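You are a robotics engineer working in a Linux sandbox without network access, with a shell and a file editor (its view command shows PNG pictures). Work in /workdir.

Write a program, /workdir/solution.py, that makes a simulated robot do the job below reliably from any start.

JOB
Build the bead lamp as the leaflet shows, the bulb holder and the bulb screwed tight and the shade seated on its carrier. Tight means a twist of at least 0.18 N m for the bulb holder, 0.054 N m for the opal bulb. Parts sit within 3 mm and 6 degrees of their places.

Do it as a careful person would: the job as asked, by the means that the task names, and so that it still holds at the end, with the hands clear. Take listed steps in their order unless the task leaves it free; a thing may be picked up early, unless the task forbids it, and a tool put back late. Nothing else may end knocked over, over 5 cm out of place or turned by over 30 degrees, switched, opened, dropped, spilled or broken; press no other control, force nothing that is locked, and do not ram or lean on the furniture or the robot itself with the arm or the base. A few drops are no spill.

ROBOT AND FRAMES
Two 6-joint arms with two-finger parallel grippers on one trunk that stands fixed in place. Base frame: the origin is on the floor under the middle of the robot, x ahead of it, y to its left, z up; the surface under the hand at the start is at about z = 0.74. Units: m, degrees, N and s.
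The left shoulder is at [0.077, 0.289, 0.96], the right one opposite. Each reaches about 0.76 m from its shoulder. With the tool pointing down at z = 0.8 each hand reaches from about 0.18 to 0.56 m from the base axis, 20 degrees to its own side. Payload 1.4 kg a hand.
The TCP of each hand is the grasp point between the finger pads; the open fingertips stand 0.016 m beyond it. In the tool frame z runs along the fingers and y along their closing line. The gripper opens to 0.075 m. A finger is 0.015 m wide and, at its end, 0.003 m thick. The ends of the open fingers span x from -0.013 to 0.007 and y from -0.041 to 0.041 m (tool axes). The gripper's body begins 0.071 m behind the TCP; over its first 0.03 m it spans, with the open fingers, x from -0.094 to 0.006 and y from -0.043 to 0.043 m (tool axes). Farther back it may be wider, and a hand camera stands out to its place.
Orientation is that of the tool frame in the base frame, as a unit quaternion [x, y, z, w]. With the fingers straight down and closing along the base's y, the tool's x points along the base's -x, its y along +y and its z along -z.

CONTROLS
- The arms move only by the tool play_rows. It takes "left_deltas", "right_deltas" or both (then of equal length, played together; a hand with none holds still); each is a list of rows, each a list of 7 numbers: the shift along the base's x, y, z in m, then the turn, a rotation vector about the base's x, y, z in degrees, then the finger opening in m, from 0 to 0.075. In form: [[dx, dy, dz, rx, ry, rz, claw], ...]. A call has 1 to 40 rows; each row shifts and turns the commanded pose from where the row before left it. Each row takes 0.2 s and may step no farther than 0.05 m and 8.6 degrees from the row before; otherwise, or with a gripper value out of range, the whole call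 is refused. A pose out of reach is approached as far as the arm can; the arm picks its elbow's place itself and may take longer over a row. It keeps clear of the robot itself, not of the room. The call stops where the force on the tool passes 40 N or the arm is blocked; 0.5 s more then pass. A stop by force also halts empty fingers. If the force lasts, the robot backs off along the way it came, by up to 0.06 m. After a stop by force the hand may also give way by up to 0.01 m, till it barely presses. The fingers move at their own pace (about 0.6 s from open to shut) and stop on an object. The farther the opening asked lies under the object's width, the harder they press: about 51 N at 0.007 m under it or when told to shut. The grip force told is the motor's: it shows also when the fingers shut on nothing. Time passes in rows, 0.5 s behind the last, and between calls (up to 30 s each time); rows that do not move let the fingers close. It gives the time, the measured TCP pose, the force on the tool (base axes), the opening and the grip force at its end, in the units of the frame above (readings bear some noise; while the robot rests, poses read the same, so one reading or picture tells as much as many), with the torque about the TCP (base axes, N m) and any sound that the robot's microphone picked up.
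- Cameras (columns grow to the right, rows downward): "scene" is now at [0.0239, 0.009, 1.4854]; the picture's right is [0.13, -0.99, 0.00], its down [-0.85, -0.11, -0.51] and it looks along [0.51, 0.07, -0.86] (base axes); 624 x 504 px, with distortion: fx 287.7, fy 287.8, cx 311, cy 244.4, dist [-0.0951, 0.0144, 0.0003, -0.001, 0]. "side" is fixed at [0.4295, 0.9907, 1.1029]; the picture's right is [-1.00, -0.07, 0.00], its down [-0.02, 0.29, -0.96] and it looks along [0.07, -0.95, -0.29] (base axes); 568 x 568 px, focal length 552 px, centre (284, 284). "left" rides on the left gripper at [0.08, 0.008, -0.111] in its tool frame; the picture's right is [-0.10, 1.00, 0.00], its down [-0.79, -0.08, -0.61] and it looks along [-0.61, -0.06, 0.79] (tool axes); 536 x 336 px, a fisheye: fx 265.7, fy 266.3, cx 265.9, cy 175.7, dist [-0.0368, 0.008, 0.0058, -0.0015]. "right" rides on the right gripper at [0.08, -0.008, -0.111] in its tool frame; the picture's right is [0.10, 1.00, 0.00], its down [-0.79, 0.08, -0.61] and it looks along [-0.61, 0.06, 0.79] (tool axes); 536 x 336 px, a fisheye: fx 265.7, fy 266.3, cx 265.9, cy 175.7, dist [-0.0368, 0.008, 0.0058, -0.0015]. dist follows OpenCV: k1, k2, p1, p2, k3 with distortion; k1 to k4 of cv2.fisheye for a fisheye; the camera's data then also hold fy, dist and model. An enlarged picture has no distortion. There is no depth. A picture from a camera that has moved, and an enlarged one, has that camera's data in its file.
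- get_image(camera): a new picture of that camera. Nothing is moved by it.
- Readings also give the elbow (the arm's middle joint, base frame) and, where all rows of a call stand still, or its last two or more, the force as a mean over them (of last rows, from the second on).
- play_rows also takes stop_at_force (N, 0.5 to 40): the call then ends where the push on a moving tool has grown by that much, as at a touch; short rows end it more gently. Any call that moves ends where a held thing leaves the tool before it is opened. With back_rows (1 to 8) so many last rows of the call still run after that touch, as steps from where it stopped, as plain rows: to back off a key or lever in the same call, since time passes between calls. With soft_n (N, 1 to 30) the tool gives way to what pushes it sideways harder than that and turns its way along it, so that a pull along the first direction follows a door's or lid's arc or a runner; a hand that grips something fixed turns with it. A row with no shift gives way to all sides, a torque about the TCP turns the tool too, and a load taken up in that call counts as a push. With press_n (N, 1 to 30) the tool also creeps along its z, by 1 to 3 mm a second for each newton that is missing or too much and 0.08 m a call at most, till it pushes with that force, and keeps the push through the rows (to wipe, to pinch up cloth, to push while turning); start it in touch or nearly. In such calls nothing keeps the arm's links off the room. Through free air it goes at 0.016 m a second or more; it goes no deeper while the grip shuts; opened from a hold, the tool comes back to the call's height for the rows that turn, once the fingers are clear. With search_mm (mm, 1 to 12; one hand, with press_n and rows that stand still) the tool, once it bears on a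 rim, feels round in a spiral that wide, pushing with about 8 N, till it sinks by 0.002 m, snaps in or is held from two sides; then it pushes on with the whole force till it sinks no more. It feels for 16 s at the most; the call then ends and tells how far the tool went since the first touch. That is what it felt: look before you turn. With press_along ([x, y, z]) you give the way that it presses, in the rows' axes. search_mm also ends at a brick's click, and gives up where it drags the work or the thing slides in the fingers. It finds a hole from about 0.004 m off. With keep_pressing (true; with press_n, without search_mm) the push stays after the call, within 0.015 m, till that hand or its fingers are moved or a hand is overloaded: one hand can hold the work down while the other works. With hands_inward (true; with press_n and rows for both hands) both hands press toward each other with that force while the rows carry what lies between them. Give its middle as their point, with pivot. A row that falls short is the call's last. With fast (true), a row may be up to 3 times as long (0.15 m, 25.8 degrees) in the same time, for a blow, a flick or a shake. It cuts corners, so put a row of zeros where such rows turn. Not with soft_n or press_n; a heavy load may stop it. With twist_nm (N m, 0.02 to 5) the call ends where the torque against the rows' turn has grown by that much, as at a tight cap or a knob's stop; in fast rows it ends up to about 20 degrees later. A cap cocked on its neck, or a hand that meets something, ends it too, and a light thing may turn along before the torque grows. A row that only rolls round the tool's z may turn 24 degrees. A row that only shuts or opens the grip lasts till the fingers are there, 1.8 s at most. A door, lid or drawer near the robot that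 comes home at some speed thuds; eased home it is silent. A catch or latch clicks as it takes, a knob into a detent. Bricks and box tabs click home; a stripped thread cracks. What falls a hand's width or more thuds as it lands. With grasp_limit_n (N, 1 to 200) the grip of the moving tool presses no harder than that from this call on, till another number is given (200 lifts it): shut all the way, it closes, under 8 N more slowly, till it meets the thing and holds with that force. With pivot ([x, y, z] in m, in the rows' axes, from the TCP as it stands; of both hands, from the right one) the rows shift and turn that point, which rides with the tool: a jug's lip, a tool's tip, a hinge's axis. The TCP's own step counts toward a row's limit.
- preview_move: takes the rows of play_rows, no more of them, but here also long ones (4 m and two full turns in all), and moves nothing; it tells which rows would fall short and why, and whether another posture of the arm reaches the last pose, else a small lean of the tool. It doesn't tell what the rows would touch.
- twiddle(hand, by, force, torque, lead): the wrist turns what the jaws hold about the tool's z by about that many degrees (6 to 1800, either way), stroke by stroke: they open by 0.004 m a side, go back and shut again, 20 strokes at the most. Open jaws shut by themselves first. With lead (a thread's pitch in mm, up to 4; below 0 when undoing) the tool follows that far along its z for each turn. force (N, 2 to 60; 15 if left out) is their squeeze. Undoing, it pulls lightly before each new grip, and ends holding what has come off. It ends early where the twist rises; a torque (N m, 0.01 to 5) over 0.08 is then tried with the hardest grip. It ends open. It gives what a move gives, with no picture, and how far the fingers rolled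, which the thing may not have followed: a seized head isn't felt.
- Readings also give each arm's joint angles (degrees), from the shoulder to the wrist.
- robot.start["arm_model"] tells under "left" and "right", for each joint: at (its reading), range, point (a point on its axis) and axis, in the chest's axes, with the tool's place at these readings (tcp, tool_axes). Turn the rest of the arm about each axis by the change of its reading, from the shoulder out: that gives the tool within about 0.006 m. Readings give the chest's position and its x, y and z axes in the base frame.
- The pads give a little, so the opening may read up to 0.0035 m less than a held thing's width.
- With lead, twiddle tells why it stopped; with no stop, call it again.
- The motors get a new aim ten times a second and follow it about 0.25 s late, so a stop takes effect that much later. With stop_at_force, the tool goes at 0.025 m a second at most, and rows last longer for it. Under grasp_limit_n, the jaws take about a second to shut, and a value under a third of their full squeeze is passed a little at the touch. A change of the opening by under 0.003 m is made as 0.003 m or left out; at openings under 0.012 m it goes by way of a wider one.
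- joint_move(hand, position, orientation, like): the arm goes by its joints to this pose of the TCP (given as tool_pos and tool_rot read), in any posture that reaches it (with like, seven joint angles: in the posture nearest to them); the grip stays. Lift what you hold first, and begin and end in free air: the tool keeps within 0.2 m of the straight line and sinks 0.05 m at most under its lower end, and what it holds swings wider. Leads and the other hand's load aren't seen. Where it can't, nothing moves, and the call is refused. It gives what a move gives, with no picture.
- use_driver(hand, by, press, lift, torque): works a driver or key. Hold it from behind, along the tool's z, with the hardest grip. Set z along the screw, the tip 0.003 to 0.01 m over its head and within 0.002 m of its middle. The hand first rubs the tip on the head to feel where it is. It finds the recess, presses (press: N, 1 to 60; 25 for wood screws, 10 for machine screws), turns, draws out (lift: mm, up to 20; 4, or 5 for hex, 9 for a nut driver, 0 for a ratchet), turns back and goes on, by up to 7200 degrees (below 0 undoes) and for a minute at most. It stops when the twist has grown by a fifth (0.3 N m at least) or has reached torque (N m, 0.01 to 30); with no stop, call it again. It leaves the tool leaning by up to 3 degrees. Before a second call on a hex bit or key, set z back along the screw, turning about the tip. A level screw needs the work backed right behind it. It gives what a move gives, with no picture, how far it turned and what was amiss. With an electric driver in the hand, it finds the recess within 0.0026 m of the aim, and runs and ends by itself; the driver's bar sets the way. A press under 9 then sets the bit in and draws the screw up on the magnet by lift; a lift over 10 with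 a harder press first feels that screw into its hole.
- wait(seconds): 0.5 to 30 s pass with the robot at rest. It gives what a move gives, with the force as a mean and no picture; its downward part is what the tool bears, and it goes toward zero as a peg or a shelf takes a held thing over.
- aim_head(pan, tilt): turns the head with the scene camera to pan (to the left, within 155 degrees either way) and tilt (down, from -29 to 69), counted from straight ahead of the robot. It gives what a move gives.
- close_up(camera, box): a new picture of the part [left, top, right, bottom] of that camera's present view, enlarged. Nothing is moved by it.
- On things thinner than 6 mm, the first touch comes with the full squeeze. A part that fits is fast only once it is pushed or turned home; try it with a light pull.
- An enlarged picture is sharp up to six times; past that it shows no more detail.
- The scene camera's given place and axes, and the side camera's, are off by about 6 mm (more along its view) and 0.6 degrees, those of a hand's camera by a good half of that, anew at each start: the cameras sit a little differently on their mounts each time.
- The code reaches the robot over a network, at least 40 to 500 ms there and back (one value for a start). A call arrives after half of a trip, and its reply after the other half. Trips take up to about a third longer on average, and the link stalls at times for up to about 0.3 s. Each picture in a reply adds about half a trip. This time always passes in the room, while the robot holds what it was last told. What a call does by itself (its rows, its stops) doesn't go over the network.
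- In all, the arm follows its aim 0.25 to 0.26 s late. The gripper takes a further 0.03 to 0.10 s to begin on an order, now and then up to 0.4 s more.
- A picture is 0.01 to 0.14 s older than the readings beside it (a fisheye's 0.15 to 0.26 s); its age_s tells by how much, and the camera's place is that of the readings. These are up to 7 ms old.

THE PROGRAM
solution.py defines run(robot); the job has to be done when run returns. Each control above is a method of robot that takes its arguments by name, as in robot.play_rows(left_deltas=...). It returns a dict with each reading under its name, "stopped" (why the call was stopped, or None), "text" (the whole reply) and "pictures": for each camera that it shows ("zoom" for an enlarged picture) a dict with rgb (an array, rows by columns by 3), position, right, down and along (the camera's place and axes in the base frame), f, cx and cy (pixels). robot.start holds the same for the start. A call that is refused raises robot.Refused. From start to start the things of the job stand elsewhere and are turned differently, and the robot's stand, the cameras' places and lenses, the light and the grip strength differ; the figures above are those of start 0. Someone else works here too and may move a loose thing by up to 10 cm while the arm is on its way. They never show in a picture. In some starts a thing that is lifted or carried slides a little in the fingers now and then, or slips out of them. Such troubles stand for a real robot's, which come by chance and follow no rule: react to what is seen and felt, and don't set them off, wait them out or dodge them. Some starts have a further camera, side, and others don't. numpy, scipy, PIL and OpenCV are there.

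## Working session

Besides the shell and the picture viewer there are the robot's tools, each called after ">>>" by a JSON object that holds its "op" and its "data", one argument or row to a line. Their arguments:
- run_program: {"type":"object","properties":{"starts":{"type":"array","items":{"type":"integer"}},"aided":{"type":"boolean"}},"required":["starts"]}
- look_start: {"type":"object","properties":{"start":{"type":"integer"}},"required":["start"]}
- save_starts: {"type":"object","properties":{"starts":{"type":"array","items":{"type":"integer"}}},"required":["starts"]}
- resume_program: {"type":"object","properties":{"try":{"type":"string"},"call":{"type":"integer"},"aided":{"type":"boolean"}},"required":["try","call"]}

Start 0 reads:
t: 0.0
left_tool_pos: [0.3147, 0.1074, 0.9654]
left_tool_rot: [0.004, 1.0, -0.005, 0.0]
left_force: [-0.5, -0.1, -0.1]
left_moment: [-0.02, 0.0, 0.01]
left_opening: 0.075
left_gripper_force: 0.0
left_joint angles: [32.6, 18.1, 0.0, 86.8, 74.7, 89.5, 32.2]
left_elbow: [0.1459, 0.2449, 1.2111]
right_tool_pos: [0.2956, -0.1542, 1.0149]
right_tool_rot: [-0.001, 1.0, 0.004, -0.001]
right_force: [-0.3, -0.2, -0.1]
right_moment: [0.01, 0.0, 0.0]
right_opening: 0.075
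right_gripper_force: 0.0
right_joint angles: [27.3, 9.8, 0.0, 86.0, 84.1, 89.6, 27.2]
right_elbow: [0.1181, -0.2698, 1.22]
chest position: [0.0, 0.0001, 0.96]
chest axes: [[1.0, -0.0004, 0.0], [0.0004, 1.0, 0.0], [0.0, 0.0, 1.0]]
head pan, tilt: [7.3, 59.3]
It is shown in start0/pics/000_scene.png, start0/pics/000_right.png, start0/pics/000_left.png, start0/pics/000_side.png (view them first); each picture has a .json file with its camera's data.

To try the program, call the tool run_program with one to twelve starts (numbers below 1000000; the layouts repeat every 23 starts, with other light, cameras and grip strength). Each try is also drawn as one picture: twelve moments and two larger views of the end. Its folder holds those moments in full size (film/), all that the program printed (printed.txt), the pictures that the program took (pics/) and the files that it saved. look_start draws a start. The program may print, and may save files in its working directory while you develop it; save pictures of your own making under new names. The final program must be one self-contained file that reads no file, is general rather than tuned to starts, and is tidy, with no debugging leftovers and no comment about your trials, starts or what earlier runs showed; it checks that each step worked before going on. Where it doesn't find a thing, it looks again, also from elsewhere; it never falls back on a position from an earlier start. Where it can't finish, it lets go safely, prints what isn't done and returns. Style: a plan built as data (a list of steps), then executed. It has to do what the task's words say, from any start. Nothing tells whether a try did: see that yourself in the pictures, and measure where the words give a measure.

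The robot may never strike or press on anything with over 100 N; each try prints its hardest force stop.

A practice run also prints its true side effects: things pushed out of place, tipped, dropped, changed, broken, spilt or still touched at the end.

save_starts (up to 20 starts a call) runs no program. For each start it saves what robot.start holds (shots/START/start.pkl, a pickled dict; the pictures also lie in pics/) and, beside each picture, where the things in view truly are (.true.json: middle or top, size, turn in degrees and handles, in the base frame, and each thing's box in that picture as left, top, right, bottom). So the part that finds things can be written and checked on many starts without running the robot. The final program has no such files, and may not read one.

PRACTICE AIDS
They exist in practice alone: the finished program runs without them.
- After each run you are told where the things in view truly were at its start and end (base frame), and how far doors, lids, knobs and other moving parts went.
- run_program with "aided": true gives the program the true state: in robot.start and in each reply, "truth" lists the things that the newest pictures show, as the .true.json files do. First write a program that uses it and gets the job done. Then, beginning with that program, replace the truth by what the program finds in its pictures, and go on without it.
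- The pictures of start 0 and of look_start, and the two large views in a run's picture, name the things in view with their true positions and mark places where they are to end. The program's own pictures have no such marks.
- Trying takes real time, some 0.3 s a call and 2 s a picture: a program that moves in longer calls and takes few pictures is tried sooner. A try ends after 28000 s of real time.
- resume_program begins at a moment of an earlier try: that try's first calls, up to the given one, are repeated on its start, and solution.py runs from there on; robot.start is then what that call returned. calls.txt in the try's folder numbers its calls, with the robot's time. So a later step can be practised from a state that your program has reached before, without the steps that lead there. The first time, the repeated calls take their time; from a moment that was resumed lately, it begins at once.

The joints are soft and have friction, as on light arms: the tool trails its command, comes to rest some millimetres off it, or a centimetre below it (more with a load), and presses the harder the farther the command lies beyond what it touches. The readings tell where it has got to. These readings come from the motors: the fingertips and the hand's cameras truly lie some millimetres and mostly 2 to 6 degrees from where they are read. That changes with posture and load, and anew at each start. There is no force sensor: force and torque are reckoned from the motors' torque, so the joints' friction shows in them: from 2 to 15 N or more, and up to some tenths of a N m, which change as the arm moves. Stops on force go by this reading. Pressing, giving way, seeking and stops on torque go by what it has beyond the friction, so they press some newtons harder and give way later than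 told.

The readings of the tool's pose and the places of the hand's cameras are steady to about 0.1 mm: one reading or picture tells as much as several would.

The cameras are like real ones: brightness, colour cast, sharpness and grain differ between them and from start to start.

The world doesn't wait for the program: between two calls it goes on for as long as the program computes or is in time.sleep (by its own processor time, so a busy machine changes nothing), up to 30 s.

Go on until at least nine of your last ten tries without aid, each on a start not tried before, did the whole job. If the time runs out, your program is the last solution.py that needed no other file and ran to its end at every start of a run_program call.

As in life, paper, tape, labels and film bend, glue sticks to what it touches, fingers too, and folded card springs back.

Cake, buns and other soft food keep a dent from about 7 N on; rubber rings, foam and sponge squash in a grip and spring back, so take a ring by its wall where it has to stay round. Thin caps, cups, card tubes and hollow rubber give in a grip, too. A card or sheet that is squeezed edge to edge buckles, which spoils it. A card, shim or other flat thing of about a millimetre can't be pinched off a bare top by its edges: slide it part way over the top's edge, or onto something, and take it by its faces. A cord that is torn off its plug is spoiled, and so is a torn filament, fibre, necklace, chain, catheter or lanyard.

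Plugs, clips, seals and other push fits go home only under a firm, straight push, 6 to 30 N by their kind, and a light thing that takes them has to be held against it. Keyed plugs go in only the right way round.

```bash
cd /workdir; ls -laR . | head -60; for f in start0/pics/*.json; do echo $f; cat $f; echo; done; nproc; free -g; python3 -c "import cv2, numpy, scipy; print(cv2.__version__, numpy.__version__, scipy.__version__)"
```

```text
.:
total 16
drwxr-xr-x  4 agent agent 4096 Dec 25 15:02 .
drwxr-xr-x 22 root  root  4096 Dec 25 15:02 ..
drwxr-xr-x  2 agent agent 4096 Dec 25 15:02 pics
drwxr-xr-x  3 agent agent 4096 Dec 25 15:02 start0

./pics:
total 8
drwxr-xr-x 2 agent agent 4096 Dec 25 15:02 .
drwxr-xr-x 4 agent agent 4096 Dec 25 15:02 ..

./start0:
total 12
drwxr-xr-x 3 agent agent 4096 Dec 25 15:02 .
drwxr-xr-x 4 agent agent 4096 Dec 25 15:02 ..
drwxr-xr-x 2 agent agent 4096 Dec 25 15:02 pics

./start0/pics:
total 1412
drwxr-xr-x 2 agent agent   4096 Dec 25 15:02 .
drwxr-xr-x 3 agent agent   4096 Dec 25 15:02 ..
-rw-r--r-- 1 agent agent    275 Jan  1  1970 000_left.json
-rw-r--r-- 1 agent agent 291771 Jan  1  1970 000_left.png
-rw-r--r-- 1 agent agent    274 Jan  1  1970 000_right.json
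-rw-r--r-- 1 agent agent 281217 Jan  1  1970 000_right.png
-rw-r--r-- 1 agent agent    274 Jan  1  1970 000_scene.json
-rw-r--r-- 1 agent agent 432184 Jan  1  1970 000_scene.png
-rw-r--r-- 1 agent agent    194 Jan  1  1970 000_side.json
-rw-r--r-- 1 agent agent 407251 Jan  1  1970 000_side.png
start0/pics/000_left.json
{"position": [0.2349, 0.1168, 1.0764], "right": [0.1069, 0.9942, -0.0109], "down": [0.7859, -0.0778, 0.6134], "along": [0.609, -0.0741, -0.7897], "f": 265.7, "cx": 265.9, "cy": 175.7, "fy": 266.3, "dist": [-0.0368, 0.008, 0.0058, -0.0015], "model": "fisheye", "age_s": 0.214}
start0/pics/000_right.json
{"position": [0.2156, -0.1637, 1.1262], "right": [-0.0973, 0.9953, 0.0079], "down": [0.7878, 0.072, 0.6117], "along": [0.6082, 0.0658, -0.7911], "f": 265.7, "cx": 265.9, "cy": 175.7, "fy": 266.3, "dist": [-0.0368, 0.008, 0.0058, -0.0015], "model": "fisheye", "age_s": 0.206}
start0/pics/000_scene.json
{"position": [0.0239, 0.009, 1.4854], "right": [0.1273, -0.9919, 0.0], "down": [-0.8525, -0.1094, -0.5111], "along": [0.5069, 0.065, -0.8595], "f": 287.7, "cx": 311.0, "cy": 244.4, "fy": 287.8, "dist": [-0.0951, 0.0144, 0.0003, -0.001, 0], "model": "radial", "age_s": 0.029}
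start0/pics/000_side.json
{"position": [0.4295, 0.9907, 1.1029], "right": [-0.9976, -0.069, 0.0], "down": [-0.02, 0.2895, -0.957], "along": [0.066, -0.9547, -0.2902], "f": 551.6, "cx": 284.0, "cy": 284.0, "age_s": 0.068}
2
               total        used        free      shared  buff/cache   available
Mem:               3           0           3           0           0           3
Swap:              0           0           0
4.12.0 2.3.5 1.16.1
```

View /workdir/start0/pics/000_scene.png

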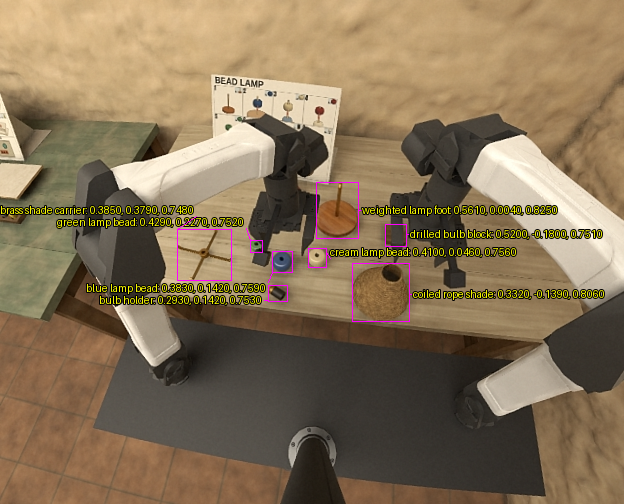

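View /workdir/start0/pics/000_right.png

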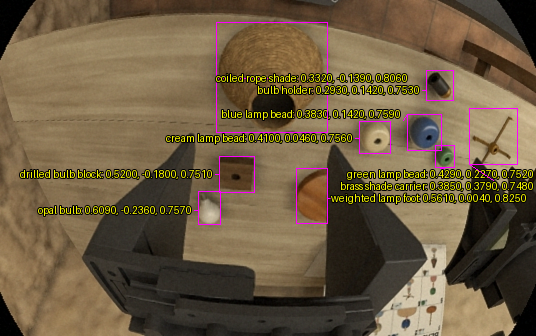

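View /workdir/start0/pics/000_left.png

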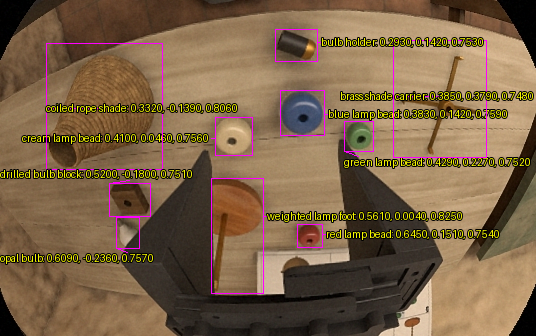

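View /workdir/start0/pics/000_side.png

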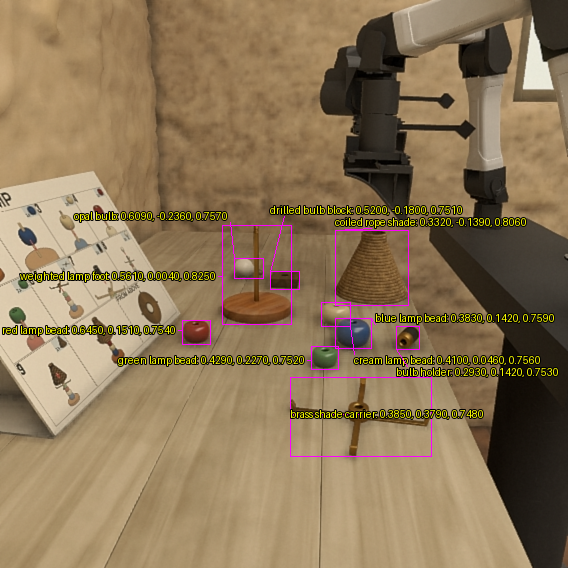

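>>> {"op": "save_starts", "data": {
  "starts": [0,1,2,3,4,5,6,7,8,9,10,11]
}}

```text
shots/0: start.pkl, pics/000_scene.true.json, pics/000_right.true.json, pics/000_left.true.json, pics/000_side.true.json
shots/1: start.pkl, pics/000_scene.true.json, pics/000_right.true.json, pics/000_left.true.json, pics/000_side.true.json
shots/2: start.pkl, pics/000_scene.true.json, pics/000_right.true.json, pics/000_left.true.json, pics/000_side.true.json
shots/3: start.pkl, pics/000_scene.true.json, pics/000_right.true.json, pics/000_left.true.json, pics/000_side.true.json
shots/4: start.pkl, pics/000_scene.true.json, pics/000_right.true.json, pics/000_left.true.json, pics/000_side.true.json
shots/5: start.pkl, pics/000_scene.true.json, pics/000_right.true.json, pics/000_left.true.json, pics/000_side.true.json
shots/6: start.pkl, pics/000_scene.true.json, pics/000_right.true.json, pics/000_left.true.json, pics/000_side.true.json
shots/7: start.pkl, pics/000_scene.true.json, pics/000_right.true.json, pics/000_left.true.json, pics/000_side.true.json
shots/8: start.pkl, pics/000_scene.true.json, pics/000_right.true.json, pics/000_left.true.json, pics/000_side.true.json
shots/9: start.pkl, pics/000_scene.true.json, pics/000_right.true.json, pics/000_left.true.json, pics/000_side.true.json
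shots/10: start.pkl, pics/000_scene.true.json, pics/000_right.true.json, pics/000_left.true.json, pics/000_side.true.json
shots/11: start.pkl, pics/000_scene.true.json, pics/000_right.true.json, pics/000_left.true.json, pics/000_side.true.json
```

```bash
cd /workdir; ls -R shots | head -40; cat shots/0/pics/*.true.json; python3 -c "
import pickle
d=pickle.load(open('shots/0/start.pkl','rb'))
for k,v in d.items():
    if k=='pictures':
        for c,p in v.items(): print(c,{a:(b.shape if a=='rgb' else b) for a,b in p.items()})
    else: print(k,':',v)
"
```

```text
shots:
0
1
10
11
2
3
4
5
6
7
8
9

shots/0:
pics
start.pkl

shots/0/pics:
000_left.json
000_left.png
000_left.true.json
000_right.json
000_right.png
000_right.true.json
000_scene.json
000_scene.png
000_scene.true.json
000_side.json
000_side.png
000_side.true.json

shots/1:
pics
start.pkl

shots/1/pics:
000_left.json
000_left.png
000_left.true.json
{"time_s": 0.0, "things": [{"name": "weighted lamp foot", "centre": [0.561, 0.004, 0.825], "size": [0.132, 0.132, 0.17], "yaw": 55.0, "tilt": 0, "foot_top_z": [0.74, 0.91], "box": [211, 178, 263, 293]}, {"name": "blue lamp bead", "centre": [0.383, 0.142, 0.759], "size": [0.058, 0.058, 0.038], "yaw": 161.0, "tilt": 0, "foot_top_z": [0.74, 0.778], "box": [280, 90, 324, 135]}, {"name": "cream lamp bead", "centre": [0.41, 0.046, 0.756], "size": [0.052, 0.052, 0.033], "yaw": -107.0, "tilt": 0, "foot_top_z": [0.74, 0.773], "box": [215, 117, 252, 155]}, {"name": "red lamp bead", "centre": [0.645, 0.151, 0.754], "size": [0.046, 0.046, 0.029], "yaw": 28.0, "tilt": 0, "foot_top_z": [0.74, 0.769], "box": [297, 224, 322, 247]}, {"name": "green lamp bead", "centre": [0.429, 0.227, 0.752], "size": [0.04, 0.04, 0.024], "yaw": 80.0, "tilt": 0, "foot_top_z": [0.74, 0.764], "box": [344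, 121, 373, 151]}, {"name": "brass shade carrier", "centre": [0.385, 0.379, 0.748], "size": [0.175, 0.175, 0.016], "yaw": -7.0, "tilt": 0, "foot_top_z": [0.74, 0.756], "box": [393, 40, 486, 157]}, {"name": "coiled rope shade", "centre": [0.332, -0.139, 0.806], "size": [0.158, 0.158, 0.132], "yaw": 79.0, "tilt": 0, "foot_top_z": [0.74, 0.872], "box": [46, 43, 162, 169]}, {"name": "bulb holder", "centre": [0.293, 0.142, 0.753], "size": [0.027, 0.027, 0.042], "yaw": 37.0, "tilt": 90, "foot_top_z": [0.74, 0.767], "box": [275, 29, 317, 61]}, {"name": "opal bulb", "centre": [0.609, -0.236, 0.757], "size": [0.045, 0.045, 0.07], "yaw": -102.0, "tilt": 71, "foot_top_z": [0.717, 0.797], "box": [116, 217, 139, 248]}, {"name": "drilled bulb block", "centre": [0.52, -0.18, 0.751], "size": [0.06, 0.06, 0.022], "yaw": -90.0, "tilt": 0, "foot_top_z": [0.74, 0.762], "box": [109, 183, 150, 216]}]}{"time_s": 0.0, "things": [{"name": "weighted lamp foot", "centre": [0.561, 0.004, 0.825], "size": [0.132, 0.132, 0.17], "yaw": 55.0, "tilt": 0, "foot_top_z": [0.74, 0.91], "box": [296, 168, 327, 223]}, {"name": "blue lamp bead", "centre": [0.383, 0.142, 0.759], "size": [0.058, 0.058, 0.038], "yaw": 161.0, "tilt": 0, "foot_top_z": [0.74, 0.778], "box": [407, 114, 441, 150]}, {"name": "cream lamp bead", "centre": [0.41, 0.046, 0.756], "size": [0.052, 0.052, 0.033], "yaw": -107.0, "tilt": 0, "foot_top_z": [0.74, 0.773], "box": [359, 121, 390, 153]}, {"name": "red lamp bead", "centre": [0.645, 0.151, 0.754], "size": [0.046, 0.046, 0.029], "yaw": 28.0, "tilt": 0, "foot_top_z": [0.74, 0.769]}, {"name": "green lamp bead", "centre": [0.429, 0.227, 0.752], "size": [0.04, 0.04, 0.024], "yaw": 80.0, "tilt": 0, "foot_top_z": [0.74, 0.764], "box": [435, 145, 454, 167]}, {"name": "brass shade carrier", "centre":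 [0.385, 0.379, 0.748], "size": [0.175, 0.175, 0.016], "yaw": -7.0, "tilt": 0, "foot_top_z": [0.74, 0.756], "box": [469, 108, 517, 164]}, {"name": "coiled rope shade", "centre": [0.332, -0.139, 0.806], "size": [0.158, 0.158, 0.132], "yaw": 79.0, "tilt": 0, "foot_top_z": [0.74, 0.872], "box": [216, 22, 327, 132]}, {"name": "bulb holder", "centre": [0.293, 0.142, 0.753], "size": [0.027, 0.027, 0.042], "yaw": 37.0, "tilt": 90, "foot_top_z": [0.74, 0.767], "box": [426, 70, 453, 100]}, {"name": "opal bulb", "centre": [0.609, -0.236, 0.757], "size": [0.045, 0.045, 0.07], "yaw": -102.0, "tilt": 71, "foot_top_z": [0.717, 0.797], "box": [198, 191, 220, 224]}, {"name": "drilled bulb block", "centre": [0.52, -0.18, 0.751], "size": [0.06, 0.06, 0.022], "yaw": -90.0, "tilt": 0, "foot_top_z": [0.74, 0.762], "box": [219, 156, 254, 192]}]}{"time_s": 0.0, "things": [{"name": "weighted lamp foot", "centre": [0.561, 0.004, 0.825], "size": [0.132, 0.132, 0.17], "yaw": 55.0, "tilt": 0, "foot_top_z": [0.74, 0.91], "box": [316, 182, 358, 238]}, {"name": "blue lamp bead", "centre": [0.383, 0.142, 0.759], "size": [0.058, 0.058, 0.038], "yaw": 161.0, "tilt": 0, "foot_top_z": [0.74, 0.778], "box": [272, 251, 292, 272]}, {"name": "cream lamp bead", "centre": [0.41, 0.046, 0.756], "size": [0.052, 0.052, 0.033], "yaw": -107.0, "tilt": 0, "foot_top_z": [0.74, 0.773], "box": [308, 248, 326, 267]}, {"name": "red lamp bead", "centre": [0.645, 0.151, 0.754], "size": [0.046, 0.046, 0.029], "yaw": 28.0, "tilt": 0, "foot_top_z": [0.74, 0.769]}, {"name": "green lamp bead", "centre": [0.429, 0.227, 0.752], "size": [0.04, 0.04, 0.024], "yaw": 80.0, "tilt": 0, "foot_top_z": [0.74, 0.764], "box": [250, 240, 262, 252]}, {"name": "brass shade carrier", "centre": [0.385, 0.379, 0.748], "size": [0.175, 0.175, 0.016],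 "yaw": -7.0, "tilt": 0, "foot_top_z": [0.74, 0.756], "box": [177, 229, 231, 280]}, {"name": "coiled rope shade", "centre": [0.332, -0.139, 0.806], "size": [0.158, 0.158, 0.132], "yaw": 79.0, "tilt": 0, "foot_top_z": [0.74, 0.872], "box": [352, 263, 409, 321]}, {"name": "bulb holder", "centre": [0.293, 0.142, 0.753], "size": [0.027, 0.027, 0.042], "yaw": 37.0, "tilt": 90, "foot_top_z": [0.74, 0.767], "box": [268, 285, 287, 301]}, {"name": "opal bulb", "centre": [0.609, -0.236, 0.757], "size": [0.045, 0.045, 0.07], "yaw": -102.0, "tilt": 71, "foot_top_z": [0.717, 0.797]}, {"name": "drilled bulb block", "centre": [0.52, -0.18, 0.751], "size": [0.06, 0.06, 0.022], "yaw": -90.0, "tilt": 0, "foot_top_z": [0.74, 0.762], "box": [385, 224, 406, 246]}]}{"time_s": 0.0, "things": [{"name": "weighted lamp foot", "centre": [0.561, 0.004, 0.825], "size": [0.132, 0.132, 0.17], "yaw": 55.0, "tilt": 0, "foot_top_z": [0.74, 0.91], "box": [222, 225, 291, 324]}, {"name": "blue lamp bead", "centre": [0.383, 0.142, 0.759], "size": [0.058, 0.058, 0.038], "yaw": 161.0, "tilt": 0, "foot_top_z": [0.74, 0.778], "box": [335, 318, 371, 348]}, {"name": "cream lamp bead", "centre": [0.41, 0.046, 0.756], "size": [0.052, 0.052, 0.033], "yaw": -107.0, "tilt": 0, "foot_top_z": [0.74, 0.773], "box": [321, 302, 350, 326]}, {"name": "red lamp bead", "centre": [0.645, 0.151, 0.754], "size": [0.046, 0.046, 0.029], "yaw": 28.0, "tilt": 0, "foot_top_z": [0.74, 0.769], "box": [182, 320, 210, 344]}, {"name": "green lamp bead", "centre": [0.429, 0.227, 0.752], "size": [0.04, 0.04, 0.024], "yaw": 80.0, "tilt": 0, "foot_top_z": [0.74, 0.764], "box": [311, 346, 338, 369]}, {"name": "brass shade carrier", "centre": [0.385, 0.379, 0.748], "size": [0.175, 0.175, 0.016], "yaw": -7.0, "tilt": 0, "foot_top_z": [0.74, 0.756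], "box": [290, 377, 431, 456]}, {"name": "coiled rope shade", "centre": [0.332, -0.139, 0.806], "size": [0.158, 0.158, 0.132], "yaw": 79.0, "tilt": 0, "foot_top_z": [0.74, 0.872], "box": [335, 230, 408, 305]}, {"name": "bulb holder", "centre": [0.293, 0.142, 0.753], "size": [0.027, 0.027, 0.042], "yaw": 37.0, "tilt": 90, "foot_top_z": [0.74, 0.767], "box": [396, 326, 419, 349]}, {"name": "opal bulb", "centre": [0.609, -0.236, 0.757], "size": [0.045, 0.045, 0.07], "yaw": -102.0, "tilt": 71, "foot_top_z": [0.717, 0.797], "box": [234, 258, 263, 278]}, {"name": "drilled bulb block", "centre": [0.52, -0.18, 0.751], "size": [0.06, 0.06, 0.022], "yaw": -90.0, "tilt": 0, "foot_top_z": [0.74, 0.762], "box": [270, 271, 299, 289]}]}stopped : None
text : t: 0.0
left_tool_pos: [0.3147, 0.1074, 0.9654]
left_tool_rot: [0.004, 1.0, -0.005, 0.0]
left_force: [-0.5, -0.1, -0.1]
left_moment: [-0.02, 0.0, 0.01]
left_opening: 0.075
left_gripper_force: 0.0
left_joint angles: [32.6, 18.1, 0.0, 86.8, 74.7, 89.5, 32.2]
left_elbow: [0.1459, 0.2449, 1.2111]
right_tool_pos: [0.2956, -0.1542, 1.0149]
right_tool_rot: [-0.001, 1.0, 0.004, -0.001]
right_force: [-0.3, -0.2, -0.1]
right_moment: [0.01, 0.0, 0.0]
right_opening: 0.075
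right_gripper_force: 0.0
right_joint angles: [27.3, 9.8, 0.0, 86.0, 84.1, 89.6, 27.2]
right_elbow: [0.1181, -0.2698, 1.22]
chest position: [0.0, 0.0001, 0.96]
chest axes: [[1.0, -0.0004, 0.0], [0.0004, 1.0, 0.0], [0.0, 0.0, 1.0]]
head pan, tilt: [7.3, 59.3]
t : 0.0
left_tool_pos : [0.3147, 0.1074, 0.9654]
left_tool_rot : [0.004, 1.0, -0.005, 0.0]
left_force : [-0.5, -0.1, -0.1]
left_moment : [-0.02, 0.0, 0.01]
left_opening : 0.075
left_gripper_force : 0.0
left_joint angles : [32.6, 18.1, 0.0, 86.8, 74.7, 89.5, 32.2]
left_elbow : [0.1459, 0.2449, 1.2111]
right_tool_pos : [0.2956, -0.1542, 1.0149]
right_tool_rot : [-0.001, 1.0, 0.004, -0.001]
right_force : [-0.3, -0.2, -0.1]
right_moment : [0.01, 0.0, 0.0]
right_opening : 0.075
right_gripper_force : 0.0
right_joint angles : [27.3, 9.8, 0.0, 86.0, 84.1, 89.6, 27.2]
right_elbow : [0.1181, -0.2698, 1.22]
chest position : [0.0, 0.0001, 0.96]
chest axes : [[1.0, -0.0004, 0.0], [0.0004, 1.0, 0.0], [0.0, 0.0, 1.0]]
head pan, tilt : [7.3, 59.3]
scene {'position': array([0.0239, 0.009 , 1.4854]), 'right': array([ 0.1273, -0.9919,  0.    ]), 'down': array([-0.8525, -0.1094, -0.5111]), 'along': array([ 0.5069,  0.065 , -0.8595]), 'f': 287.7, 'cx': 311.0, 'cy': 244.4, 'fy': 287.8, 'dist': array([-0.0951,  0.0144,  0.0003, -0.001 ,  0.    ]), 'model': 'radial', 'age_s': 0.029, 'rgb': (504, 624, 3)}
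right {'position': array([ 0.2156, -0.1637,  1.1262]), 'right': array([-0.0973,  0.9953,  0.0079]), 'down': array([0.7878, 0.072 , 0.6117]), 'along': array([ 0.6082,  0.0658, -0.7911]), 'f': 265.7, 'cx': 265.9, 'cy': 175.7, 'fy': 266.3, 'dist': array([-0.0368,  0.008 ,  0.0058, -0.0015]), 'model': 'fisheye', 'age_s': 0.206, 'rgb': (336, 536, 3)}
left {'position': array([0.2349, 0.1168, 1.0764]), 'right': array([ 0.1069,  0.9942, -0.0109]), 'down': array([ 0.7859, -0.0778,  0.6134]), 'along': array([ 0.609 , -0.0741, -0.7897]), 'f': 265.7, 'cx': 265.9, 'cy': 175.7, 'fy': 266.3, 'dist': array([-0.0368,  0.008 ,  0.0058, -0.0015]), 'model': 'fisheye', 'age_s': 0.214, 'rgb': (336, 536, 3)}
side {'position': array([0.4295, 0.9907, 1.1029]), 'right': array([-0.9976, -0.069 ,  0.    ]), 'down': array([-0.02  ,  0.2895, -0.957 ]), 'along': array([ 0.066 , -0.9547, -0.2902]), 'f': 551.6, 'cx': 284.0, 'cy': 284.0, 'age_s': 0.068, 'rgb': (568, 568, 3)}
arm_model : {'left': {'at': [32.61, 18.09, 0.0, 86.85, 74.73, 89.47, 32.18], 'range': [[-148.0, 173.0], [-88.0, 118.0], [0.0, 0.0], [2.0, 175.0], [-88.0, 88.0], [2.0, 178.0], [-118.0, 118.0]], 'point': [[0.06, 0.3, -0.0409], [0.0768, 0.2892, 0.0], [0.0768, 0.2892, 0.0], [0.1459, 0.245, 0.251], [0.3583, 0.1091, 0.2458], [0.392, 0.0876, 0.172], [0.3587, 0.1085, 0.1365]], 'axis': [[0.0, 0.0, -1.0], [0.5389, 0.8424, 0.0], [0.0, 0.0, 0.0], [0.5389, 0.8424, 0.0], [0.5389, 0.8424, 0.0], [0.8424, -0.5389, 0.0059], [0.0001, 0.011, 0.9999]], 'slides': [False, False, False, False, False, False, False], 'tcp': [0.3147, 0.1074, 0.0055], 'tool_axes': [[-1.0, 0.0075, 0.0], [0.0075, 0.9999, -0.011], [-0.0001, -0.011, -0.9999]]}, 'right': {'at': [27.34, 9.83, 0.0, 85.96, 84.09, 89.55, 27.24], 'range': [[-148.0, 173.0], [-88.0, 118.0], [0.0, 0.0], [2.0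, 175.0], [-88.0, 88.0], [2.0, 178.0], [-118.0, 118.0]], 'point': [[0.06, -0.3, -0.0409], [0.0778, -0.2908, 0.0], [0.0778, -0.2908, 0.0], [0.1178, -0.2701, 0.2601], [0.3397, -0.1554, 0.2951], [0.3749, -0.1372, 0.2212], [0.3398, -0.1551, 0.1858]], 'axis': [[0.0, 0.0, 1.0], [-0.4592, 0.8883, 0.0], [0.0, 0.0, 0.0], [-0.4592, 0.8883, 0.0], [-0.4592, 0.8883, 0.0], [-0.8883, -0.4592, -0.0022], [-0.0016, 0.008, -1.0]], 'slides': [False, False, False, False, False, False, False], 'tcp': [0.2956, -0.1541, 0.0549], 'tool_axes': [[-1.0, -0.0017, 0.0016], [-0.0017, 1.0, 0.008], [-0.0016, 0.008, -1.0]]}}
```

>>> {"op": "save_starts", "data": {
  "starts": [12,13,14,15,16,17,18,19,20,21,22]
}}

```text
shots/12: start.pkl, pics/000_scene.true.json, pics/000_right.true.json, pics/000_left.true.json, pics/000_side.true.json
shots/13: start.pkl, pics/000_scene.true.json, pics/000_right.true.json, pics/000_left.true.json, pics/000_side.true.json
shots/14: start.pkl, pics/000_scene.true.json, pics/000_right.true.json, pics/000_left.true.json, pics/000_side.true.json
shots/15: start.pkl, pics/000_scene.true.json, pics/000_right.true.json, pics/000_left.true.json, pics/000_side.true.json
shots/16: start.pkl, pics/000_scene.true.json, pics/000_right.true.json, pics/000_left.true.json, pics/000_side.true.json
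shots/17: start.pkl, pics/000_scene.true.json, pics/000_right.true.json, pics/000_left.true.json, pics/000_side.true.json
shots/18: start.pkl, pics/000_scene.true.json, pics/000_right.true.json, pics/000_left.true.json, pics/000_side.true.json
shots/19: start.pkl, pics/000_scene.true.json, pics/000_right.true.json, pics/000_left.true.json, pics/000_side.true.json
shots/20: start.pkl, pics/000_scene.true.json, pics/000_right.true.json, pics/000_left.true.json, pics/000_side.true.json
shots/21: start.pkl, pics/000_scene.true.json, pics/000_right.true.json, pics/000_left.true.json, pics/000_side.true.json
shots/22: start.pkl, pics/000_scene.true.json, pics/000_right.true.json, pics/000_left.true.json, pics/000_side.true.json
```

```bash
cd /workdir; mkdir -p tools view; cat > tools/mont.py <<'E'
import sys,cv2,numpy as np
def mont(files,out,cols=3,scale=1.0,labels=None):
    ims=[cv2.imread(f) if isinstance(f,str) else f for f in files]
    ims=[cv2.resize(i,None,fx=scale,fy=scale,interpolation=cv2.INTER_AREA if scale<1 else cv2.INTER_CUBIC) for i in ims]
    h=max(i.shape[0] for i in ims); w=max(i.shape[1] for i in ims)
    rows=(len(ims)+cols-1)//cols
    M=np.zeros((rows*h,cols*w,3),np.uint8)
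    for k,i in enumerate(ims):
        r,c=divmod(k,cols); M[r*h:r*h+i.shape[0],c*w:c*w+i.shape[1]]=i
        l=labels[k] if labels else (files[k][-22:] if isinstance(files[k],str) else str(k))
        cv2.putText(M,l,(c*w+3,r*h+14),0,0.45,(0,255,255),1)
    cv2.imwrite(out,M)
if __name__=='__main__':
    mont(sys.argv[4:],sys.argv[1],int(sys.argv[2]),float(sys.argv[3]))
E
python3 tools/mont.py view/a.png 3 1 shots/{1,2,3,4,5,6}/pics/000_scene.png
python3 - <<'E'
import json,glob,pickle
for s in range(23):
    T={}
    for f in glob.glob(f'/workdir/shots/{s}/pics/*.true.json'):
        for t in json.load(open(f))['things']: T[t['name']]=t
    d=pickle.load(open(f'/workdir/shots/{s}/start.pkl','rb'))
    print('--',s,list(d['pictures']),d['chest position'],d['head pan, tilt'],d['left_tool_pos'],d['right_tool_pos'])
    for n,t in T.items(): print('   ',n,t['centre'],t['size'],t['yaw'],t['tilt'],t['foot_top_z'])
    if s==3: break
E
```

```text
-- 0 ['scene', 'right', 'left', 'side'] [0.0, 0.0001, 0.96] [7.3, 59.3] [0.3147, 0.1074, 0.9654] [0.2956, -0.1542, 1.0149]
    weighted lamp foot [0.561, 0.004, 0.825] [0.132, 0.132, 0.17] 55.0 0 [0.74, 0.91]
    blue lamp bead [0.383, 0.142, 0.759] [0.058, 0.058, 0.038] 161.0 0 [0.74, 0.778]
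    cream lamp bead [0.41, 0.046, 0.756] [0.052, 0.052, 0.033] -107.0 0 [0.74, 0.773]
    red lamp bead [0.645, 0.151, 0.754] [0.046, 0.046, 0.029] 28.0 0 [0.74, 0.769]
    green lamp bead [0.429, 0.227, 0.752] [0.04, 0.04, 0.024] 80.0 0 [0.74, 0.764]
    brass shade carrier [0.385, 0.379, 0.748] [0.175, 0.175, 0.016] -7.0 0 [0.74, 0.756]
    coiled rope shade [0.332, -0.139, 0.806] [0.158, 0.158, 0.132] 79.0 0 [0.74, 0.872]
    bulb holder [0.293, 0.142, 0.753] [0.027, 0.027, 0.042] 37.0 90 [0.74, 0.767]
    opal bulb [0.609, -0.236, 0.757] [0.045, 0.045, 0.07] -102.0 71 [0.717, 0.797]
    drilled bulb block [0.52, -0.18, 0.751] [0.06, 0.06, 0.022] -90.0 0 [0.74, 0.762]
-- 1 ['scene', 'right', 'left', 'side'] [0.0002, 0.0, 0.9601] [4.4, 62.7] [0.2979, 0.4081, 0.9634] [0.2968, -0.2611, 0.9653]
    weighted lamp foot [0.34, -0.108, 0.825] [0.132, 0.132, 0.17] 94.0 0 [0.74, 0.91]
    blue lamp bead [0.385, 0.278, 0.759] [0.058, 0.058, 0.038] -54.0 0 [0.74, 0.778]
    cream lamp bead [0.496, 0.019, 0.756] [0.052, 0.052, 0.033] -74.0 0 [0.74, 0.773]
    red lamp bead [0.374, 0.042, 0.754] [0.046, 0.046, 0.029] -132.0 0 [0.74, 0.769]
    green lamp bead [0.28, 0.031, 0.752] [0.04, 0.04, 0.024] 54.0 0 [0.74, 0.764]
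    brass shade carrier [0.415, 0.486, 0.748] [0.175, 0.175, 0.016] -166.0 0 [0.74, 0.756]
    coiled rope shade [0.533, -0.38, 0.806] [0.158, 0.158, 0.132] 120.0 0 [0.74, 0.872]
    bulb holder [0.489, 0.092, 0.753] [0.027, 0.027, 0.042] 20.0 90 [0.74, 0.767]
    opal bulb [0.469, -0.099, 0.765] [0.045, 0.045, 0.07] 108.0 104 [0.73, 0.8]
    drilled bulb block [0.463, -0.147, 0.751] [0.06, 0.06, 0.022] -100.0 0 [0.74, 0.762]
-- 2 ['scene', 'right', 'left', 'side'] [-0.0001, 0.0001, 0.96] [0.7, 55.7] [0.3153, 0.1035, 0.9641] [0.3085, -0.1246, 0.964]
    weighted lamp foot [0.574, 0.014, 0.825] [0.132, 0.132, 0.17] -63.0 0 [0.74, 0.91]
    blue lamp bead [0.408, 0.135, 0.759] [0.058, 0.058, 0.038] 105.0 0 [0.74, 0.778]
    cream lamp bead [0.505, 0.212, 0.756] [0.052, 0.052, 0.033] -119.0 0 [0.74, 0.773]
    red lamp bead [0.618, 0.197, 0.754] [0.046, 0.046, 0.029] -54.0 0 [0.74, 0.769]
    green lamp bead [0.396, 0.047, 0.752] [0.04, 0.04, 0.024] 124.0 0 [0.74, 0.764]
    brass shade carrier [0.422, 0.38, 0.748] [0.175, 0.175, 0.016] 11.0 0 [0.74, 0.756]
    coiled rope shade [0.441, -0.315, 0.806] [0.158, 0.158, 0.132] -163.0 0 [0.74, 0.872]
    bulb holder [0.349, -0.049, 0.753] [0.027, 0.027, 0.042] -152.0 90 [0.74, 0.767]
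    opal bulb [0.747, -0.127, 0.757] [0.045, 0.045, 0.07] 142.0 71 [0.721, 0.793]
    drilled bulb block [0.57, -0.13, 0.751] [0.06, 0.06, 0.022] -90.0 0 [0.74, 0.762]
-- 3 ['scene', 'right', 'left', 'side'] [-0.0, -0.0001, 0.9601] [5.8, 59.6] [0.3431, 0.1941, 0.9652] [0.3172, -0.0963, 0.9649]
    weighted lamp foot [0.495, 0.123, 0.825] [0.132, 0.132, 0.17] 175.0 0 [0.74, 0.91]
    blue lamp bead [0.37, 0.364, 0.759] [0.058, 0.058, 0.038] -16.0 0 [0.74, 0.778]
    cream lamp bead [0.457, 0.252, 0.756] [0.052, 0.052, 0.033] -97.0 0 [0.74, 0.773]
    red lamp bead [0.284, 0.201, 0.754] [0.046, 0.046, 0.029] -145.0 0 [0.74, 0.769]
    green lamp bead [0.536, 0.312, 0.752] [0.04, 0.04, 0.024] -123.0 0 [0.74, 0.764]
    brass shade carrier [0.415, 0.577, 0.748] [0.175, 0.175, 0.016] 116.0 0 [0.74, 0.756]
    coiled rope shade [0.527, -0.219, 0.806] [0.158, 0.158, 0.132] 41.0 0 [0.74, 0.872]
    bulb holder [0.36, 0.148, 0.753] [0.027, 0.027, 0.042] -136.0 90 [0.74, 0.767]
    opal bulb [0.297, -0.142, 0.757] [0.045, 0.045, 0.07] -44.0 70 [0.72, 0.795]
    drilled bulb block [0.47, -0.03, 0.751] [0.06, 0.06, 0.022] -90.0 0 [0.74, 0.762]
```

View /workdir/view/a.png

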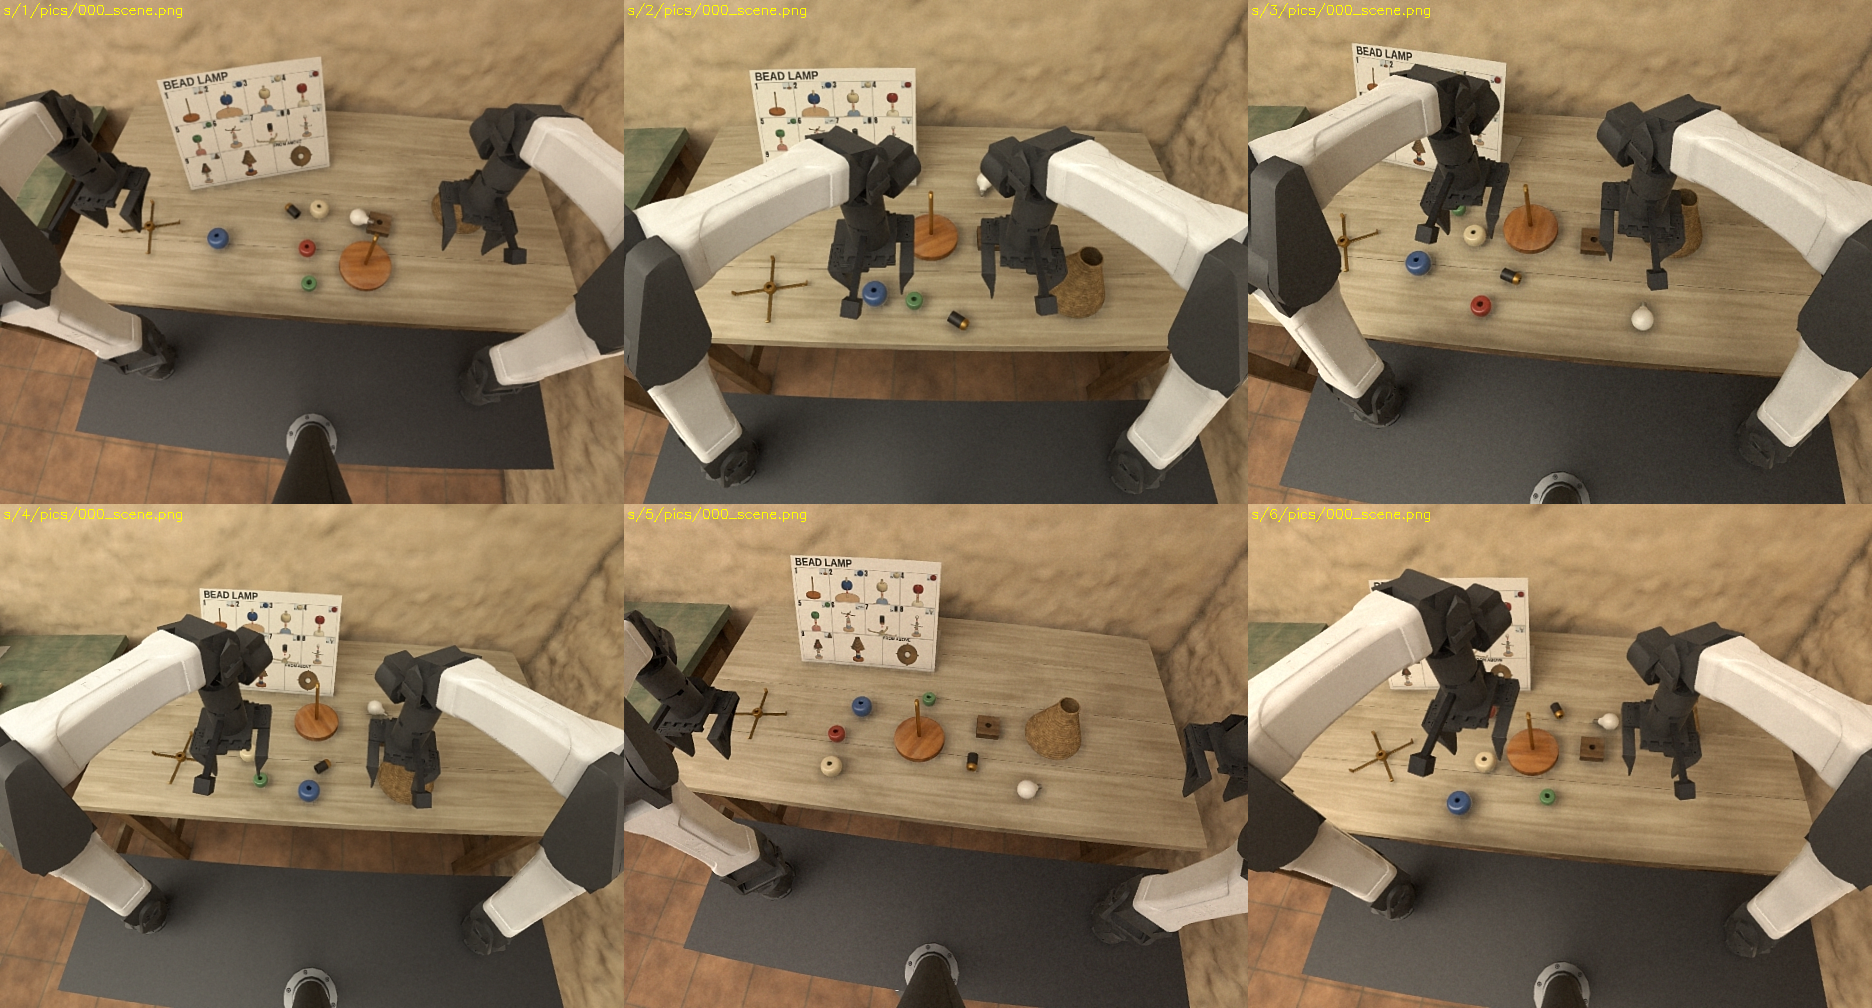

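```bash
cd /workdir; python3 - <<'E'
import json,glob,pickle
names=['weighted lamp foot','blue lamp bead','cream lamp bead','red lamp bead','green lamp bead','brass shade carrier','coiled rope shade','bulb holder','opal bulb','drilled bulb block']
print([n[:9] for n in names])
for s in range(23):
    T={}
    for f in glob.glob(f'/workdir/shots/{s}/pics/*.true.json'):
        for t in json.load(open(f))['things']: T[t['name']]=t
    d=pickle.load(open(f'/workdir/shots/{s}/start.pkl','rb'))
    o=''
    for n in names:
        if n in T:
            t=T[n]; o+='%5.2f,%5.2f'%tuple(t['centre'][:2])
            if n in('bulb holder','opal bulb'): o+='(%4d,%3d)'%(t['yaw'],t['tilt'])
            o+='|'
        else: o+='   ---     |'
    print('%2d'%s,len(d['pictures']),o,T['weighted lamp foot']['foot_top_z'],[n for n in T if n not in names])
E
cat > solution.py <<'E'
import cv2
def run(robot):
    def cu(cam,box,name):
        r=robot.close_up(camera=cam,box=box)
        cv2.imwrite(name+'.png',r['pictures']['zoom']['rgb'][:,:,::-1])
        print(name,{k:v for k,v in r['pictures']['zoom'].items() if k!='rgb'},r['pictures']['zoom']['rgb'].shape)
        print(r['text'])
    cu('scene',[160,45,325,175],'leaf')
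    cu('scene',[165,65,245,130],'leaf1')
    cu('scene',[240,65,320,130],'leaf2')
    cu('scene',[165,105,245,170],'leaf3')
    cu('scene',[240,105,320,170],'leaf4')
    cu('scene',[260,185,430,305],'parts')
    cu('scene',[100,170,180,240],'carrier')
    cu('scene',[325,240,375,280],'holder')
    cu('scene',[380,265,430,305],'bulb')
E
```

```text
['weighted ', 'blue lamp', 'cream lam', 'red lamp ', 'green lam', 'brass sha', 'coiled ro', 'bulb hold', 'opal bulb', 'drilled b']
 0 4  0.56, 0.00| 0.38, 0.14| 0.41, 0.05| 0.65, 0.15| 0.43, 0.23| 0.39, 0.38| 0.33,-0.14| 0.29, 0.14(  37, 90)| 0.61,-0.24(-102, 71)| 0.52,-0.18| [0.74, 0.91] []
 1 4  0.34,-0.11| 0.39, 0.28| 0.50, 0.02| 0.37, 0.04| 0.28, 0.03| 0.41, 0.49| 0.53,-0.38| 0.49, 0.09(  20, 90)| 0.47,-0.10( 108,104)| 0.46,-0.15| [0.74, 0.91] []
 2 4  0.57, 0.01| 0.41, 0.14| 0.51, 0.21| 0.62, 0.20| 0.40, 0.05| 0.42, 0.38| 0.44,-0.32| 0.35,-0.05(-152, 90)| 0.75,-0.13( 142, 71)| 0.57,-0.13| [0.74, 0.91] []
 3 4  0.49, 0.12| 0.37, 0.36| 0.46, 0.25| 0.28, 0.20| 0.54, 0.31| 0.41, 0.58| 0.53,-0.22| 0.36, 0.15(-136, 90)| 0.30,-0.14( -44, 70)| 0.47,-0.03| [0.74, 0.91] []
 4 4  0.61, 0.02| 0.38, 0.03| 0.49, 0.20| 0.57, 0.25| 0.41, 0.16| 0.47, 0.40| 0.44,-0.23| 0.46,-0.01( -80, 90)| 0.67,-0.17(-168, 71)| 0.57,-0.18| [0.74, 0.91] []
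 5 4  0.46, 0.10| 0.54, 0.27| 0.35, 0.30| 0.45, 0.32| 0.59, 0.09| 0.49, 0.57| 0.53,-0.26| 0.41,-0.04( 150, 90)| 0.35,-0.19( -89, 71)|   ---     | [0.74, 0.91] []
 6 4  0.45, 0.12| 0.29, 0.27| 0.40, 0.23| 0.56, 0.26| 0.33, 0.07| 0.40, 0.51| 0.56,-0.25| 0.58, 0.07(-178, 90)| 0.56,-0.06(  22, 71)| 0.47,-0.03| [0.74, 0.91] []
 7 4  0.59, 0.05| 0.40, 0.17| 0.54, 0.27| 0.55, 0.19| 0.44, 0.28| 0.54, 0.44| 0.51,-0.37| 0.50,-0.10(  62, 90)| 0.75,-0.09( -18, 71)|   ---     | [0.74, 0.91] []
 8 4  0.51, 0.00| 0.51, 0.25| 0.53, 0.39| 0.39, 0.15| 0.42,-0.14| 0.46, 0.54| 0.43,-0.31| 0.68,-0.36(  22, 90)| 0.69,-0.13(  70, 71)| 0.57,-0.13| [0.74, 0.91] []
 9 4  0.46, 0.09| 0.42, 0.33| 0.59, 0.15| 0.32, 0.19| 0.45, 0.21| 0.45, 0.54| 0.41,-0.22| 0.43,-0.04( -88, 90)| 0.66, 0.00(  91, 71)| 0.52,-0.08| [0.74, 0.91] []
10 4  0.42, 0.16| 0.29, 0.27| 0.61, 0.32| 0.28, 0.17| 0.61, 0.21| 0.38, 0.44| 0.47,-0.21| 0.54, 0.13( 124, 90)| 0.46,-0.09(  82, 70)| 0.56,-0.04| [0.74, 0.91] []
11 4  0.47, 0.13| 0.28, 0.02| 0.50, 0.27| 0.35, 0.21| 0.28, 0.36| 0.45, 0.47| 0.35,-0.34| 0.39,-0.04( -77, 90)| 0.62,-0.06( -70, 70)| 0.47,-0.08| [0.74, 0.91] []
12 4  0.45, 0.13| 0.47, 0.28| 0.46, 0.38| 0.64, 0.21| 0.32, 0.16| 0.54, 0.57| 0.50,-0.18| 0.56, 0.22( -37, 90)| 0.67, 0.08(  72, 70)| 0.52, 0.02| [0.74, 0.91] []
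13 4  0.52, 0.06| 0.64, 0.11| 0.39, 0.17| 0.42, 0.26| 0.71, 0.00| 0.50, 0.47| 0.57,-0.37| 0.37, 0.06( 155, 90)| 0.38,-0.09( 119, 71)| 0.57,-0.18| [0.74, 0.91] []
14 4  0.50, 0.12| 0.33, 0.31| 0.54, 0.31| 0.44, 0.23| 0.68, 0.23| 0.46, 0.56| 0.43,-0.19| 0.41,-0.01(  28, 90)| 0.64, 0.03(  49, 71)| 0.52,-0.03| [0.74, 0.91] []
15 4  0.30,-0.12| 0.40, 0.15| 0.42, 0.26| 0.54, 0.09| 0.28, 0.22| 0.38, 0.44| 0.49,-0.35| 0.34, 0.01(  70, 90)| 0.51,-0.02( 157, 71)| 0.47,-0.13| [0.74, 0.91] []
16 4  0.54, 0.06| 0.36, 0.14| 0.43,-0.20| 0.45, 0.21| 0.34, 0.06| 0.50, 0.37| 0.48,-0.38| 0.32,-0.04(-124, 90)| 0.53,-0.11( 141,101)| 0.56,-0.15| [0.74, 0.91] []
17 4  0.29,-0.12| 0.30, 0.03| 0.39, 0.08| 0.22, 0.07| 0.48,-0.12| 0.42, 0.32| 0.42,-0.46| 0.43,-0.01( 178, 90)| 0.58,-0.20( -14, 71)| 0.42,-0.28| [0.74, 0.91] []
18 4  0.47, 0.11| 0.31, 0.10| 0.58, 0.15| 0.35, 0.21| 0.43,-0.07| 0.41, 0.47| 0.56,-0.23| 0.33,-0.08(  67, 90)| 0.63,-0.02(  50, 71)|   ---     | [0.74, 0.91] ['leaflet']
19 4  0.49, 0.05| 0.27, 0.14| 0.31, 0.32| 0.37, 0.18| 0.53, 0.20| 0.38, 0.50| 0.27,-0.20| 0.31,-0.05(  32, 90)| 0.55,-0.14( 152, 71)| 0.47,-0.13| [0.74, 0.91] []
20 4  0.42, 0.22| 0.28, 0.09| 0.52, 0.07| 0.58, 0.15| 0.58, 0.25| 0.49, 0.59| 0.44,-0.26| 0.35, 0.04( -52, 90)| 0.39,-0.05(  64, 71)| 0.47,-0.03| [0.74, 0.91] []
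21 4  0.45, 0.11| 0.32, 0.04| 0.30, 0.28| 0.50, 0.29| 0.48, 0.22| 0.37, 0.54| 0.38,-0.26| 0.60, 0.02(-125, 90)| 0.26,-0.10( 132, 71)| 0.47,-0.03| [0.74, 0.91] []
22 4  0.47, 0.11| 0.34, 0.25| 0.65, 0.13| 0.31, 0.06| 0.31,-0.06| 0.44, 0.47| 0.65,-0.25| 0.35,-0.17(-176, 90)| 0.62, 0.03(  32, 71)| 0.52,-0.08| [0.74, 0.91] []
```

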